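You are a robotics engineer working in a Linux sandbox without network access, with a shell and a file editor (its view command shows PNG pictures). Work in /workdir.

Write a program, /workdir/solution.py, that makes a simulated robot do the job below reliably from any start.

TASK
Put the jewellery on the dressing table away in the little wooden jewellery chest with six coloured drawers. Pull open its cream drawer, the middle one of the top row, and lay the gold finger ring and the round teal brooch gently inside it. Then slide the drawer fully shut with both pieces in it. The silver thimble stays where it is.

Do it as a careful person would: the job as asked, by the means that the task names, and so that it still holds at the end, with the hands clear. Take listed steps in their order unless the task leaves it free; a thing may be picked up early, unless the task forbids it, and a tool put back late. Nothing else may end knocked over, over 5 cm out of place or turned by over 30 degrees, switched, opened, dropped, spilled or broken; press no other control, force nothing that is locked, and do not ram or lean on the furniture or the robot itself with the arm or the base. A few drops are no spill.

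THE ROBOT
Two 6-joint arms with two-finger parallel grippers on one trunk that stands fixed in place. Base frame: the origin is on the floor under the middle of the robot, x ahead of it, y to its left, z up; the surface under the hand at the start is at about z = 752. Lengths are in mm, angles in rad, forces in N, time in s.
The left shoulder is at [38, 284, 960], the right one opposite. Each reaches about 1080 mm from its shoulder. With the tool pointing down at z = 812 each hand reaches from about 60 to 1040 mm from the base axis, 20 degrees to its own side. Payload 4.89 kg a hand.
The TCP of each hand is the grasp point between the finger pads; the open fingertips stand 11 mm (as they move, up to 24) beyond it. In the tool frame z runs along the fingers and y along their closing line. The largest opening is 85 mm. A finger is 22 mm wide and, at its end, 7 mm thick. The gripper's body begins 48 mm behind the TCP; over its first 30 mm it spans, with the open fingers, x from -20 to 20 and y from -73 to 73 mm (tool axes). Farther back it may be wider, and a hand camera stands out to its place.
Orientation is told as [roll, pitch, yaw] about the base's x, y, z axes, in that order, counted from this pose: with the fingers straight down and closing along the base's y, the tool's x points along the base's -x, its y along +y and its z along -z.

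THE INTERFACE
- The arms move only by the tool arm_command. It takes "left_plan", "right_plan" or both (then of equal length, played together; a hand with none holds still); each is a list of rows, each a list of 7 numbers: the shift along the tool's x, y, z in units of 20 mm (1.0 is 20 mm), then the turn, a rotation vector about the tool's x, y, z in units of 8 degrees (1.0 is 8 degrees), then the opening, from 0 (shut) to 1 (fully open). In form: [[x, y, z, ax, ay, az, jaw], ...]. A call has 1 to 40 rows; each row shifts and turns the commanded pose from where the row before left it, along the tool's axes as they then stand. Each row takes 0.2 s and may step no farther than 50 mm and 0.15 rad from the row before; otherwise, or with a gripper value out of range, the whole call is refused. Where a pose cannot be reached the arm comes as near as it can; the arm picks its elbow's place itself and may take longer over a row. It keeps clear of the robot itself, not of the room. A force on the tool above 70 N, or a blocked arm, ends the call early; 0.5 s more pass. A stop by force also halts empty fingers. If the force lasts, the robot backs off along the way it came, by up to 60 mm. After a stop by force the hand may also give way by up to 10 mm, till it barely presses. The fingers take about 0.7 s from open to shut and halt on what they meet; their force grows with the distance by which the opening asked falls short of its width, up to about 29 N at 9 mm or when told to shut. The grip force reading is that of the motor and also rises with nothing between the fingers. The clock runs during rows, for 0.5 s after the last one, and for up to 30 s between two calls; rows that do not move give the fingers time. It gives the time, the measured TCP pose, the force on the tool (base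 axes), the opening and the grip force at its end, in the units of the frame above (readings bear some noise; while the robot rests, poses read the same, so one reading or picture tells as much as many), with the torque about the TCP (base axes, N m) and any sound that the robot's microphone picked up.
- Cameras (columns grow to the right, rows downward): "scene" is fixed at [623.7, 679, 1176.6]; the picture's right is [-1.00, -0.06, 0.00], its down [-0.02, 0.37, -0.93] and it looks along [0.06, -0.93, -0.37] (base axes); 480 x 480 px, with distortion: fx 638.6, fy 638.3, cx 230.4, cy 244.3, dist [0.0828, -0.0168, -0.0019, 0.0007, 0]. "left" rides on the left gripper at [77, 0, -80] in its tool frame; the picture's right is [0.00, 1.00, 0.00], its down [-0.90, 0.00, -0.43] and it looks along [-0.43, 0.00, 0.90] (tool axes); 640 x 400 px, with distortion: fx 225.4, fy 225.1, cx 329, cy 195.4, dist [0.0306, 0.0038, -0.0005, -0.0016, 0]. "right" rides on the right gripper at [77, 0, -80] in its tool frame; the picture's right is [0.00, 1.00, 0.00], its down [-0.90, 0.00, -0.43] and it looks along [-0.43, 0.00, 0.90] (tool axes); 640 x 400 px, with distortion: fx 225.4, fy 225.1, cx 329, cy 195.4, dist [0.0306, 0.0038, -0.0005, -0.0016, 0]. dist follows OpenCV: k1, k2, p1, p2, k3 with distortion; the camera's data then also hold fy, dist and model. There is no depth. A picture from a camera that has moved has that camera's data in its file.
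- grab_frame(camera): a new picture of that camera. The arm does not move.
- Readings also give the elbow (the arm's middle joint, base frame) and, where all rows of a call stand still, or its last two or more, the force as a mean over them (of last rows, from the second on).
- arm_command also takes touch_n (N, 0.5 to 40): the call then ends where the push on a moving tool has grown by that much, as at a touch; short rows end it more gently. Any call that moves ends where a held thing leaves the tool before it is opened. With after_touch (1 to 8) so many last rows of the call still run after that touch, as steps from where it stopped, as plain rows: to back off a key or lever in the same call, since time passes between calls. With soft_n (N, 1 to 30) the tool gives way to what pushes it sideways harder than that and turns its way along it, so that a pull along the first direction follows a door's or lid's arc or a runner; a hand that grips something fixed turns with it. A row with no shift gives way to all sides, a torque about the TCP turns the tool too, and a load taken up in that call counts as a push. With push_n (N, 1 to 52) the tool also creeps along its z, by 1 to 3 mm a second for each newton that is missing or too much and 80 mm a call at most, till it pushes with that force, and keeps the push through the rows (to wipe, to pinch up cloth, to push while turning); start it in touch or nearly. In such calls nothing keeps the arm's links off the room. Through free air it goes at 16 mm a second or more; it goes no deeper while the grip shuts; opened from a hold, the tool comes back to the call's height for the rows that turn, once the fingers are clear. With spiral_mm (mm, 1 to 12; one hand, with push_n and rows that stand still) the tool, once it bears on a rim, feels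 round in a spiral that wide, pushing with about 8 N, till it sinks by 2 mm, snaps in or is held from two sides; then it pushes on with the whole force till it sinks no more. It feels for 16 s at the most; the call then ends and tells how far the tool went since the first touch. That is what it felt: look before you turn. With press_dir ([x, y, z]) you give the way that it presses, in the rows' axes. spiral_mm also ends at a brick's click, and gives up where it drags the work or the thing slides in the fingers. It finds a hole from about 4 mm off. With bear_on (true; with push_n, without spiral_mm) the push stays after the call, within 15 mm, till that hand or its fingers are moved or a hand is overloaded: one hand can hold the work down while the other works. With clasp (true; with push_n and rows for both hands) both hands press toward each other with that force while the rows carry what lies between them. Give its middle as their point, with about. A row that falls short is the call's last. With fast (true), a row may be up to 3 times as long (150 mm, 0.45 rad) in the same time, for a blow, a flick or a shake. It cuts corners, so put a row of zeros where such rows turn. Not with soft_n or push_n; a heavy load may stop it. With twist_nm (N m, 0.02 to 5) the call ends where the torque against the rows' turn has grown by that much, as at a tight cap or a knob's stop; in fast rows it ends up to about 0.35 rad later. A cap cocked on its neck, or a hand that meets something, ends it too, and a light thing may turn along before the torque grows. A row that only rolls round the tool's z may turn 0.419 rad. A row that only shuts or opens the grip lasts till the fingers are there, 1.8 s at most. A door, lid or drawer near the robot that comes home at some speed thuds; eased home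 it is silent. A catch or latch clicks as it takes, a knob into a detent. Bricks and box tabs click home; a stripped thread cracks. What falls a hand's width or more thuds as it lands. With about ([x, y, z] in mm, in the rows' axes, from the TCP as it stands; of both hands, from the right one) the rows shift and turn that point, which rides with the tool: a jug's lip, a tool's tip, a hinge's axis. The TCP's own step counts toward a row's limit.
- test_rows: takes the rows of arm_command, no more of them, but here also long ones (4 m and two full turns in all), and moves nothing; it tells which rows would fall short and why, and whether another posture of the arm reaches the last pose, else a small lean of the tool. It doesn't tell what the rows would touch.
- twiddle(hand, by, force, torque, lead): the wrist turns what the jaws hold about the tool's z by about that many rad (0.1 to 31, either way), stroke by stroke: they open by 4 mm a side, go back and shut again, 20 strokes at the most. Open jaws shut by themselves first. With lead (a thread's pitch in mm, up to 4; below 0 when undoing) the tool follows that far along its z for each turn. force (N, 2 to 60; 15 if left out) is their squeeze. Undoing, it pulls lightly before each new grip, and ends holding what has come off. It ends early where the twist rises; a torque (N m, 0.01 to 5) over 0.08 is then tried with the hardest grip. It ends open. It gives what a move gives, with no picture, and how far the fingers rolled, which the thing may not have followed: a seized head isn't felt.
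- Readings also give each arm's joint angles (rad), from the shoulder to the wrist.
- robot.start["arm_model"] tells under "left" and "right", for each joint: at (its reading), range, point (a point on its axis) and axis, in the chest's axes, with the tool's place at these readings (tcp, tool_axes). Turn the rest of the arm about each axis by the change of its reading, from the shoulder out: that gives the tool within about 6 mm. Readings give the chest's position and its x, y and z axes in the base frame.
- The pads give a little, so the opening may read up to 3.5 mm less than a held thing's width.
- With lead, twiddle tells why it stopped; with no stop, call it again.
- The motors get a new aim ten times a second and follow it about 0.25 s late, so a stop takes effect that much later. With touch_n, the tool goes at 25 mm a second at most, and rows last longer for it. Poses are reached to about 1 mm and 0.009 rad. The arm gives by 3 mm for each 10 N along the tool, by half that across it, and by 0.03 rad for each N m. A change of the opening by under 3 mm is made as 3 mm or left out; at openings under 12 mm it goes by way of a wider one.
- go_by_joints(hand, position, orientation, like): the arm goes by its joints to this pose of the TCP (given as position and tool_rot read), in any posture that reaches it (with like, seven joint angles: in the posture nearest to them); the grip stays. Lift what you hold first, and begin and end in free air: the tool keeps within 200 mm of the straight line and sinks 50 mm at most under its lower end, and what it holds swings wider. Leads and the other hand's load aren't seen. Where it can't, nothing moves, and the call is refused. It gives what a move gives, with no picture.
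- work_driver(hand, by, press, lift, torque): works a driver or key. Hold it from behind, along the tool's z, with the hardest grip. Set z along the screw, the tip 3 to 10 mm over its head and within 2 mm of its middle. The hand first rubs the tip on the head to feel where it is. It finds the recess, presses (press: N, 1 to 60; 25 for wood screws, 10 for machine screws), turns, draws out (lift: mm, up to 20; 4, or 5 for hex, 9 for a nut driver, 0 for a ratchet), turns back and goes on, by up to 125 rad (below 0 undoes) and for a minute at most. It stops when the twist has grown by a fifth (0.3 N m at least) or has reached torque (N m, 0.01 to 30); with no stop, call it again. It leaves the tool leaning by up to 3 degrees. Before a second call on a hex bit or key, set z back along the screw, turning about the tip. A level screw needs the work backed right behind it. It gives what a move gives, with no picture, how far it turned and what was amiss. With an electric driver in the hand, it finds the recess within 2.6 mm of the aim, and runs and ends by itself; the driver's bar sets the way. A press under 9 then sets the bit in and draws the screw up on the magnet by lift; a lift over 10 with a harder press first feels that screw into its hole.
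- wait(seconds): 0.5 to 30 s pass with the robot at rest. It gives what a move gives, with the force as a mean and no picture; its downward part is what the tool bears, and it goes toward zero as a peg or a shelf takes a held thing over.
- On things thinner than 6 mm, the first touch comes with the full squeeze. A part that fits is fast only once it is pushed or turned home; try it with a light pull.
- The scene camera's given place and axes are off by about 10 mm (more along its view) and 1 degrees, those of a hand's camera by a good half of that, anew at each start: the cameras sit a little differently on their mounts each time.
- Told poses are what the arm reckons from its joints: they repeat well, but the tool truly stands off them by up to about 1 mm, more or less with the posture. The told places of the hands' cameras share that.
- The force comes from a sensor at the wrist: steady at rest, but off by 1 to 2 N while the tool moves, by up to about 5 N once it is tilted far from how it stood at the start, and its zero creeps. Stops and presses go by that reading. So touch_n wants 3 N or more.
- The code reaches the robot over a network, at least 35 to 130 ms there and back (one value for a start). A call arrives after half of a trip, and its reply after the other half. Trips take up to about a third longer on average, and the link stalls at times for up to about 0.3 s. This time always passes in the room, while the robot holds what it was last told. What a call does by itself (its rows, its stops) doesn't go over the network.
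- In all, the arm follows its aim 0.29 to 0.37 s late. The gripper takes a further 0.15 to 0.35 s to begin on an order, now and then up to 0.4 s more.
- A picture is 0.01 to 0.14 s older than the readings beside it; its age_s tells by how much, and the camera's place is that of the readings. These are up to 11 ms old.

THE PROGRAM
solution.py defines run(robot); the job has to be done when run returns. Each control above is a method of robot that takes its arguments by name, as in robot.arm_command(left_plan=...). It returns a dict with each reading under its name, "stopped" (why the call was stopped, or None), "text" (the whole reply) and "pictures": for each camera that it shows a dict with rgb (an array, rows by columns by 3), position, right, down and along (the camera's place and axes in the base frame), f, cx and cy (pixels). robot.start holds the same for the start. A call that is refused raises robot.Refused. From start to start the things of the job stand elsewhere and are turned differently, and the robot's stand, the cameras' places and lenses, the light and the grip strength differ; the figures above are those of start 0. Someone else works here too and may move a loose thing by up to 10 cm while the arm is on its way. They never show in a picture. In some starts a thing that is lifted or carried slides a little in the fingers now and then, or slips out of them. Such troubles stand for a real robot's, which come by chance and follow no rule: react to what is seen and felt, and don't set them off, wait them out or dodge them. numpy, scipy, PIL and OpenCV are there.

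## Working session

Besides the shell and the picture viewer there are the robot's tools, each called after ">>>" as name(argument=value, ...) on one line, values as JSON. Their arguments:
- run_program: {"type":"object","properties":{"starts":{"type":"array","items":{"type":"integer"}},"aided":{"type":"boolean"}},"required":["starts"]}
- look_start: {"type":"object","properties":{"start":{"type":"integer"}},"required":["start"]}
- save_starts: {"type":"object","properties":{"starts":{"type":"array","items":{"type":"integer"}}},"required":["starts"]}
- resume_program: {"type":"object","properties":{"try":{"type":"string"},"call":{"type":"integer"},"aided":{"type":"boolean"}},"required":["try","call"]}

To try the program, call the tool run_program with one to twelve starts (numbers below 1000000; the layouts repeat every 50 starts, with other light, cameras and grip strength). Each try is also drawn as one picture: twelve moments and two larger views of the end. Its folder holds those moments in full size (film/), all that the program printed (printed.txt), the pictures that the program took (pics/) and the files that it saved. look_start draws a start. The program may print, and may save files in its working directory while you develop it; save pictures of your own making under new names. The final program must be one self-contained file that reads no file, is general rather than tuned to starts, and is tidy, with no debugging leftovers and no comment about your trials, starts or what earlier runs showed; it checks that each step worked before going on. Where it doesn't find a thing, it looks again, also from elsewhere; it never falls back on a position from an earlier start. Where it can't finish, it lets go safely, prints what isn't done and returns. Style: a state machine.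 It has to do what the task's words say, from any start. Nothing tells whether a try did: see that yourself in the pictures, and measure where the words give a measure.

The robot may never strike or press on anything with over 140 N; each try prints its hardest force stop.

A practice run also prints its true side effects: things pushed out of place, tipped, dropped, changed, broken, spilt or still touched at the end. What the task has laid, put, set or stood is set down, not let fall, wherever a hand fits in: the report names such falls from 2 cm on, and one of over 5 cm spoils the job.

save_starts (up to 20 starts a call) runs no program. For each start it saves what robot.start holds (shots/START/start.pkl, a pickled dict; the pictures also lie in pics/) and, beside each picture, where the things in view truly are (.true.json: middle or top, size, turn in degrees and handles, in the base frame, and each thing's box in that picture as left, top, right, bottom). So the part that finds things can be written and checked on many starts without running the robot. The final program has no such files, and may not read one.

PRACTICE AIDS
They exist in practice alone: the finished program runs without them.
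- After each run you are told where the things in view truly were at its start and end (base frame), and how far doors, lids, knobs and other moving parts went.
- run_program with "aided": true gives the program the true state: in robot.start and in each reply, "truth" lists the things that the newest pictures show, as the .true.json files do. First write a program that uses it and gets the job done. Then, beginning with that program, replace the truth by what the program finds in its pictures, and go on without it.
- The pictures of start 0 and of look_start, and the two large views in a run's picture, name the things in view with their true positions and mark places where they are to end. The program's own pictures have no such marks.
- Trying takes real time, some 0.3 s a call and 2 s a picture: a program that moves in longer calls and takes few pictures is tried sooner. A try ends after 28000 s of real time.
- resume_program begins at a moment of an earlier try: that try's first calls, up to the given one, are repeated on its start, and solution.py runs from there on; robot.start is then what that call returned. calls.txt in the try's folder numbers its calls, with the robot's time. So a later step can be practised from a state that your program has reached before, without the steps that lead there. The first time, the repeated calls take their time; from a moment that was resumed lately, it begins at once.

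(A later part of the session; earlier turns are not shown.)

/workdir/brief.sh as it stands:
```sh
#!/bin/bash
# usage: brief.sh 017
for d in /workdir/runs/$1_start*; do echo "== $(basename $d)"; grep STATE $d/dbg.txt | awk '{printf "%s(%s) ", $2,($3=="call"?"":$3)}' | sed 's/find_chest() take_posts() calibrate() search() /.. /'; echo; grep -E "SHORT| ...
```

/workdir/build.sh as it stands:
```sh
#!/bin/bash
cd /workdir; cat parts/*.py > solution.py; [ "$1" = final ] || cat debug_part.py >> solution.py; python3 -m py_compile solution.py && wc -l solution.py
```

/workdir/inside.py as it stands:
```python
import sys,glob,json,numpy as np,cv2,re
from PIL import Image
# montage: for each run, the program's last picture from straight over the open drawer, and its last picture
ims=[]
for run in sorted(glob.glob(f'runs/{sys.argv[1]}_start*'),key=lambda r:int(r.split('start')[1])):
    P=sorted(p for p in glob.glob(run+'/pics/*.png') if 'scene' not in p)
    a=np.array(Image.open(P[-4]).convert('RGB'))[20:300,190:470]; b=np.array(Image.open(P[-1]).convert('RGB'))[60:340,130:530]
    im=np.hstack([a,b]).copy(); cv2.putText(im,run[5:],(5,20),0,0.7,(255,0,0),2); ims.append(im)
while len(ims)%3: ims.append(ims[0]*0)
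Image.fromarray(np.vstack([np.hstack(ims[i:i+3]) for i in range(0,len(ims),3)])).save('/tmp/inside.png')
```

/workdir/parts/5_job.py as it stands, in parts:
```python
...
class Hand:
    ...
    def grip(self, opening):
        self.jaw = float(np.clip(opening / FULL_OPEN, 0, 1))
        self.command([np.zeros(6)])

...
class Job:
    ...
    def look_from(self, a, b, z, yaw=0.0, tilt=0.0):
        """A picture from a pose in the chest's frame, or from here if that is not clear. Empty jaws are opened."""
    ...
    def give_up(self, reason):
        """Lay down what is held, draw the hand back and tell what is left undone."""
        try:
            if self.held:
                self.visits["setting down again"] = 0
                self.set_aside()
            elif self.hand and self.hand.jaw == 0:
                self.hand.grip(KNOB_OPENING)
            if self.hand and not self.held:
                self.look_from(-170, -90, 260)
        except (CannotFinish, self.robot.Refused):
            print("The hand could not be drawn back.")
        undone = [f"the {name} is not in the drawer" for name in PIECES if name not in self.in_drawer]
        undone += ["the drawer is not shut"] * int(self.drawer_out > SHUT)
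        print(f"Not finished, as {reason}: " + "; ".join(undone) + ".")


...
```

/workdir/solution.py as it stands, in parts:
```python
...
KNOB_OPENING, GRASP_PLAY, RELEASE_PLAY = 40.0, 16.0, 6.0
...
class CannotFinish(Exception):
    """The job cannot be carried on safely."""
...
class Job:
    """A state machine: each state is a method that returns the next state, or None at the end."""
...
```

```bash
cd /workdir; ./brief.sh 027 | cut -c1-200; python3 inside.py 027; grep -h -E '^  fit .*\] \[' runs/02[567]_*/dbg.txt; for s in 62 71; do echo == $s;  grep -E "STATE|find brooch|touch$" runs/027_start$s/dbg.txt | sed -n '/pick brooch/,/lay_in/p' | cut -c1-110; done; grep -il "thud" runs/02[5-7]*/dbg.txt
```

```text
== 027_start62
.. pick(ring) set_aside(ring) open_drawer() pick(ring) lay_in(ring) pick(brooch) lay_in(brooch) shut_drawer() finish() 
== 027_start64
.. open_drawer() pick(ring) lay_in(ring) pick(brooch) lay_in(brooch) shut_drawer() finish() 
== 027_start68
.. open_drawer() pick(ring) lay_in(ring) pick(brooch) lay_in(brooch) shut_drawer() finish() 
   mv l 100.0 1  [-93.4, -243.5, 23.4, -0.3, -0.0] F [-0.2, 0.3, 1.4] w 28.1 g 2.7  STOP stopped in row 1 (left hand): the held thing left the tool; the commanded pose is now the measured one
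== 027_start71
.. open_drawer() pick(ring) lay_in(ring) pick(brooch) pick(brooch) search() pick(brooch) lay_in(brooch) shut_drawer() finish() 
== 027_start75
.. open_drawer() pick(ring) lay_in(ring) pick(brooch) lay_in(brooch) shut_drawer() finish() 
== 027_start78
.. open_drawer() pick(ring) lay_in(ring) pick(brooch) pick(brooch) pick(brooch) lay_in(brooch) shut_drawer() finish() 
  fit [867.8, 192.4, 752.0] -0.2 384 [4.1, -3.4, 4.6] [0.77, -0.01, -0.32] -0.19
  fit [835.8, 169.9, 752.0] -0.4 307 [0.5, 3.0, -10.4] [0.51, 0.65, 0.15] -2.83
  fit [730.6, 171.4, 752.0] -0.2 377 [-3.1, -7.5, -12.5] [-1.22, -0.18, -0.41] -0.39
  fit [756.2, 121.5, 752.0] 0.2 386 [-3.1, 1.8, 1.6] [0.3, -0.22, -0.17] -0.7
  fit [781.1, 26.5, 752.0] -45.0 367 [-2.9, -3.4, 2.1] [-0.18, 0.46, 0.01] -0.5
  fit [964.3, 17.9, 752.0] -45.1 369 [0.4, 4.9, 8.9] [-0.46, 0.15, -0.7] -0.33
  fit [718.6, 194.9, 752.0] -0.1 388 [1.8, -4.0, -11.1] [0.24, -0.39, 0.6] 0.13
  fit [946.9, 1.2, 752.0] -45.1 363 [-0.5, 2.7, 6.6] [0.35, 0.22, 0.41] -0.65
  fit [572.7, -471.4, 752.0] -45.1 370 [-6.0, -1.1, -3.0] [-0.38, 0.74, 0.24] 0.05
  fit [891.3, -57.5, 752.0] -45.1 299 [-2.3, 1.2, -0.0] [-0.02, 0.13, -0.12] -0.1
  fit [961.3, 15.2, 752.0] -44.9 325 [0.2, 1.5, -4.2] [-0.14, 0.45, 0.69] -0.79
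  fit [884.1, 169.5, 752.0] 0.1 334 [1.5, -2.4, 0.8] [0.24, 0.48, -0.29] -0.45
  fit [948.7, 71.6, 752.0] -0.2 382 [-1.9, -3.8, -2.3] [0.23, -0.04, -0.01] -0.03
  fit [835.6, 170.8, 752.0] -0.3 307 [-4.0, -1.6, 4.3] [-0.11, 0.33, 0.39] -0.25
== 62
STATE pick brooch call 67
  find brooch 0.999 [423.4, -533.7, 754.0] [-61.1, -150.0, 2.0]
   mv r 123.8 9 {'touch_n': 3} [-60.8, -150.4, 21.9, 59.8, -0.0] F [0.5, 0.7, 1.5] w 44.0 g 0.1  touch
STATE lay_in brooch call 77
== 71
STATE pick brooch call 48
  find brooch 0.997 [779.5, -141.9, 754.0] [-109.0, -308.6, 2.0]
   mv r 92.0 9 {'touch_n': 3} [-109.3, -308.4, 22.0, -0.4, -0.1] F [-0.1, 0.5, 0.8] w 43.7 g 0.0  touch
STATE pick brooch call 66
  find brooch 0.0 [777.3, -141.1, 754.0] [-111.2, -307.8, 2.0]
STATE search  call 69
  find brooch 0.993 [808.7, -217.4, 754.0] [-80.5, -384.3, 2.0]
STATE pick brooch call 72
  find brooch 0.987 [808.4, -220.8, 754.0] [-80.9, -387.8, 2.0]
   mv r 124.7 10 {'touch_n': 3} [-77.8, -385.1, 22.9, 44.5, 6.1] F [-0.2, 0.1, 1.2] w 43.7 g 0.1  touch
STATE lay_in brooch call 82
```

View /tmp/inside.png

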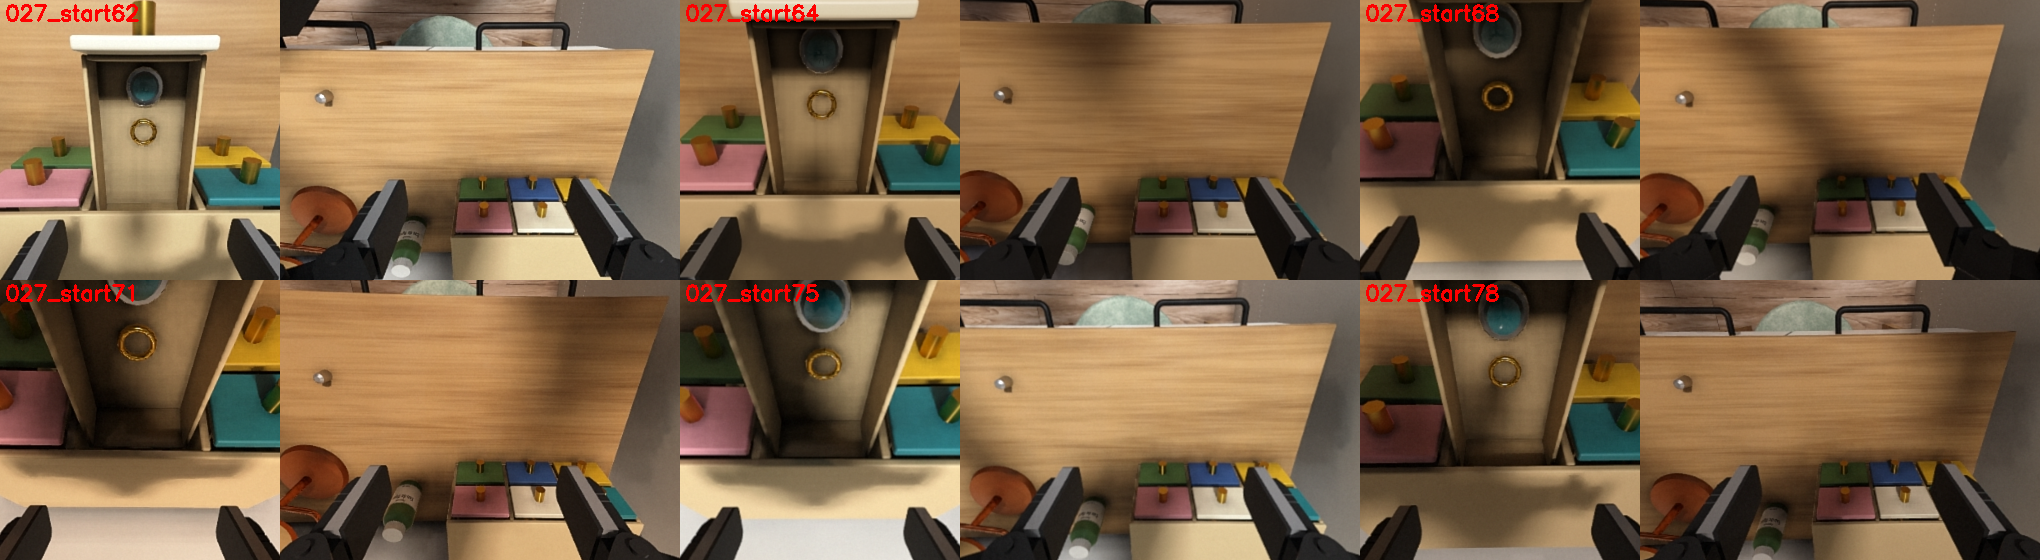

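```bash
cd /workdir; python3 - <<'EOF'
f='parts/5_job.py'; s=open(f).read()
a=s[s.index('        try:\n            if self.held:'):s.index('        except (CannotFinish, self.robot.Refused):')]
b='''        state, self.visits["setting down again"] = self.set_aside, 0
        try:
            while self.held:
                state = state()
            if self.hand:
                self.hand.grip(max(self.hand.width, KNOB_OPENING))
                self.look_from(-170, -90, 260)
'''
s=s.replace(a,b); open(f,'w').write(s)
EOF
./build.sh final; awk 'length>120{print FILENAME": "FNR": "length}' solution.py; python3 -m pyflakes solution.py 2>&1 | head; python3 - <<'EOF'
import ast,re
src=open('/workdir/solution.py').read(); t=ast.parse(src)
names=[]
for n in ast.walk(t):
    if isinstance(n,(ast.FunctionDef,ast.ClassDef)): names.append(n.name)
    if isinstance(n,ast.Name) and isinstance(n.ctx,ast.Store): names.append(n.id)
    if isinstance(n,ast.Attribute) and isinstance(n.ctx,ast.Store): names.append(n.attr)
    if isinstance(n,ast.alias): names.append(n.asname or n.name)
print([n for n in set(names) if len(re.findall(r'\b'+n+r'\b',src))<2])
print(re.findall(r'.*(?:open\(|pickle|truth|debug|trial[s ]|start \d).*',src))
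EOF
grep -n "#" solution.py | grep -v -- "-----" | cut -c1-150; sed -n '/def give_up/,$p' solution.py
```

```text
1238 solution.py
python3.13: No module named pyflakes
[]
['            trial = values.copy()']
18:# The chest, in its own frame.
24:PULL = 98.0                 # how far the drawer is pulled out
25:SHUT, OPEN = 1.5, 92.0      # how far it stands out at most when shut, and at least when open
27:# What the arms keep out of, with a margin, in the frame of the chest as first found.
28:KEEP_OUT = np.array([((156, -2000, -800), (600, 2000, 2000)),    # wall
29:                     ((-415, 205, -800), (600, 2000, 2000)),     # wardrobe
30:                     ((-10, -530, 0), (160, -285, 268)),         # mirror
31:                     ((-25, -480, 0), (160, -330, 20)),          # mirror's foot
32:                     ((60, -278, 0), (160, -192, 105))], float)  # bottle
33:TABLE = np.array([((-250, -600, -800), (200, 220, -8)),          # its top, less what the fingertips take
34:                  ((-290, -600, -90), (-250, 220, -62))], float)  # the handles of its drawers
37:# Hue, its tolerance (degrees) and the least saturation of each paint.
44:# The gripper and its camera, in the tool frame.
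50:AS_TOLD = np.zeros(7)       # a mount: how far a camera is shifted, turned and zoomed from its told data
52:# Openings beyond a thing's width, and distances for the ways in and out.
58:# Turning the brooch over: the hand's lean when it takes it and when it lets go, and how near the table's edge.
552:        self.failed = []    # grasps that did not work; others are preferred
787:        self.on_table = {}      # piece -> where it lies, in the base frame
788:        self.in_drawer = {}     # piece -> how far behind the drawer's face it lies
789:        self.others = []        # other small things on the table
790:        self.mistaken = []      # places that looked like a piece from afar only, or are out of reach
791:        self.face_down = {}     # piece -> whether it was last seen lying on its face
792:        self.piece = None       # the piece being dealt with
793:        self.to_aside = False   # whether it is only to be moved to a better place on the table
794:        self.held = None        # while a piece is held: its place in the tool frame and the tilt it was taken at
804:    # -- helpers
953:        # The fingertips reach farther as they close; they are to end up just bearing on the table.
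1020:    # -- states
    def give_up(self, reason):
        """Lay down what is held, draw the hand back and tell what is left undone."""
        state, self.visits["setting down again"] = self.set_aside, 0
        try:
            while self.held:
                state = state()
            if self.hand:
                self.hand.grip(max(self.hand.width, KNOB_OPENING))
                self.look_from(-170, -90, 260)
        except (CannotFinish, self.robot.Refused):
            print("The hand could not be drawn back.")
        undone = [f"the {name} is not in the drawer" for name in PIECES if name not in self.in_drawer]
        undone += ["the drawer is not shut"] * int(self.drawer_out > SHUT)
        print(f"Not finished, as {reason}: " + "; ".join(undone) + ".")


def run(robot):
    job = Job(robot)
    try:
        job.run()
    except (CannotFinish, robot.Refused) as trouble:
        job.give_up(trouble)
```

```bash
cd /workdir; ./build.sh; cat >> solution.py <<'EOF'

def _fail(self): raise CannotFinish("a test of giving up asks for it")
_fail.__name__ = 'lay_in'; Job.lay_in = _fail
EOF
```

```text
1279 solution.py
```

>>> run_program(starts=[54])

```text
start 54: the program ran to its end; ended at 78 s after 50 calls; force stops 0; side effects: none; picture: runs/028_start54/film.png
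truly, at the start (base frame, mm): trinket chest cream drawer middle [883.0, 170.0, 839.0], slid to 0.0 (shut 0.0, open 100.0); finger ring middle [748.0, -65.0, 754.0], turned -81.0 degrees; brooch middle [738.0, -153.0, 757.0], turned 147.0 degrees; thimble middle [681.0, -150.0, 762.0], turned -90.0 degrees; table mirror glass middle [918.0, -220.0, 932.0], turned to 0.0 degrees (shut 0.0, open 60.0); table mirror middle [918.0, -221.0, 842.0], turned -105.0 degrees; dressing table right drawer middle [773.0, -175.0, 650.0], slid to 0.0 (shut 0.0, open 289.0); perfume bottle middle [958.0, -50.0, 802.0], turned -90.0 degrees; right wardrobe door middle [477.0, 660.0, 1140.0], turned to 0.0 degrees (shut 0.0, open 108.0); trinket chest pink drawer middle [883.0, 85.0, 839.0], slid to 0.0 (shut 0.0, open 100.0)
truly, at the end (base frame, mm): trinket chest cream drawer middle [785.0, 170.0, 839.0], slid to 97.3 (shut 0.0, open 100.0); finger ring middle [749.0, -39.0, 754.0], turned -79.0 degrees; trinket chest cream drawer floor top [794.0, 170.0, 824.0], turned -90.0 degrees; brooch middle [738.0, -153.0, 757.0], turned 147.0 degrees; trinket chest pink drawer middle [883.0, 85.0, 839.0], slid to 0.0 (shut 0.0, open 100.0); trinket chest green drawer middle [883.0, 85.0, 777.0], slid to 0.0 (shut 0.0, open 100.0); trinket chest teal drawer middle [883.0, 255.0, 839.0], slid to 0.0 (shut 0.0, open 100.0); trinket chest blue drawer middle [883.0, 170.0, 777.0], slid to 0.0 (shut 0.0, open 100.0); trinket chest middle [911.0, 170.0, 817.0], turned -90.0 degrees; thimble middle [681.0, -150.0, 762.0], turned -90.0 degrees; trinket chest yellow drawer middle [883.0, 255.0, 777.0], slid to 0.0 (shut 0.0, open 100.0); perfume bottle middle [958.0, -50.0, 802.0], turned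 -90.0 degrees; dressing table left drawer middle [773.0, 155.0, 650.0], slid to 0.0 (shut 0.0, open 289.0); table mirror glass middle [918.0, -220.0, 932.0], turned to 0.0 degrees (shut 0.0, open 60.0); right wardrobe door middle [477.0, 660.0, 1140.0], turned to 0.0 degrees (shut 0.0, open 108.0)
truly, parts that move: trinket chest cream drawer slides from 0 (shut) to 100 (open) mm: 0 at the start, 0 to 97.3 on the way, 97.3 at the end; table mirror glass turns from 0 (shut) to 60 (open) degrees: 0 at the start, 0 to 0 on the way, 0 at the end; dressing table right drawer slides from 0 (shut) to 289 (open) mm: 0 at the start, 0 to 0 on the way, 0 at the end; right wardrobe door turns from 0 (shut) to 108 (open) degrees: 0 at the start, 0 to 0 on the way, 0 at the end; trinket chest pink drawer slides from 0 (shut) to 100 (open) mm: 0 at the start, 0 to 0 on the way, 0 at the end; trinket chest green drawer slides from 0 (shut) to 100 (open) mm: 0 at the start, 0 to 0 on the way, 0 at the end; trinket chest teal drawer slides from 0 (shut) to 100 (open) mm: 0 at the start, 0 to 0 on the way, 0 at the end; trinket chest blue drawer slides from 0 (shut) to 100 (open) mm: 0 at the start, 0 to 0 on the way, 0 at the end
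Not finished, as a test of giving up asks for it: the ring is not in the drawer; the brooch is not in the drawer; the drawer is not shut.
```

```bash
cd /workdir; ./build.sh final; md5sum solution.py; cp solution.py final_v1.py
```

```text
1238 solution.py
0523ebe38b542694800ba70009688642  solution.py
```

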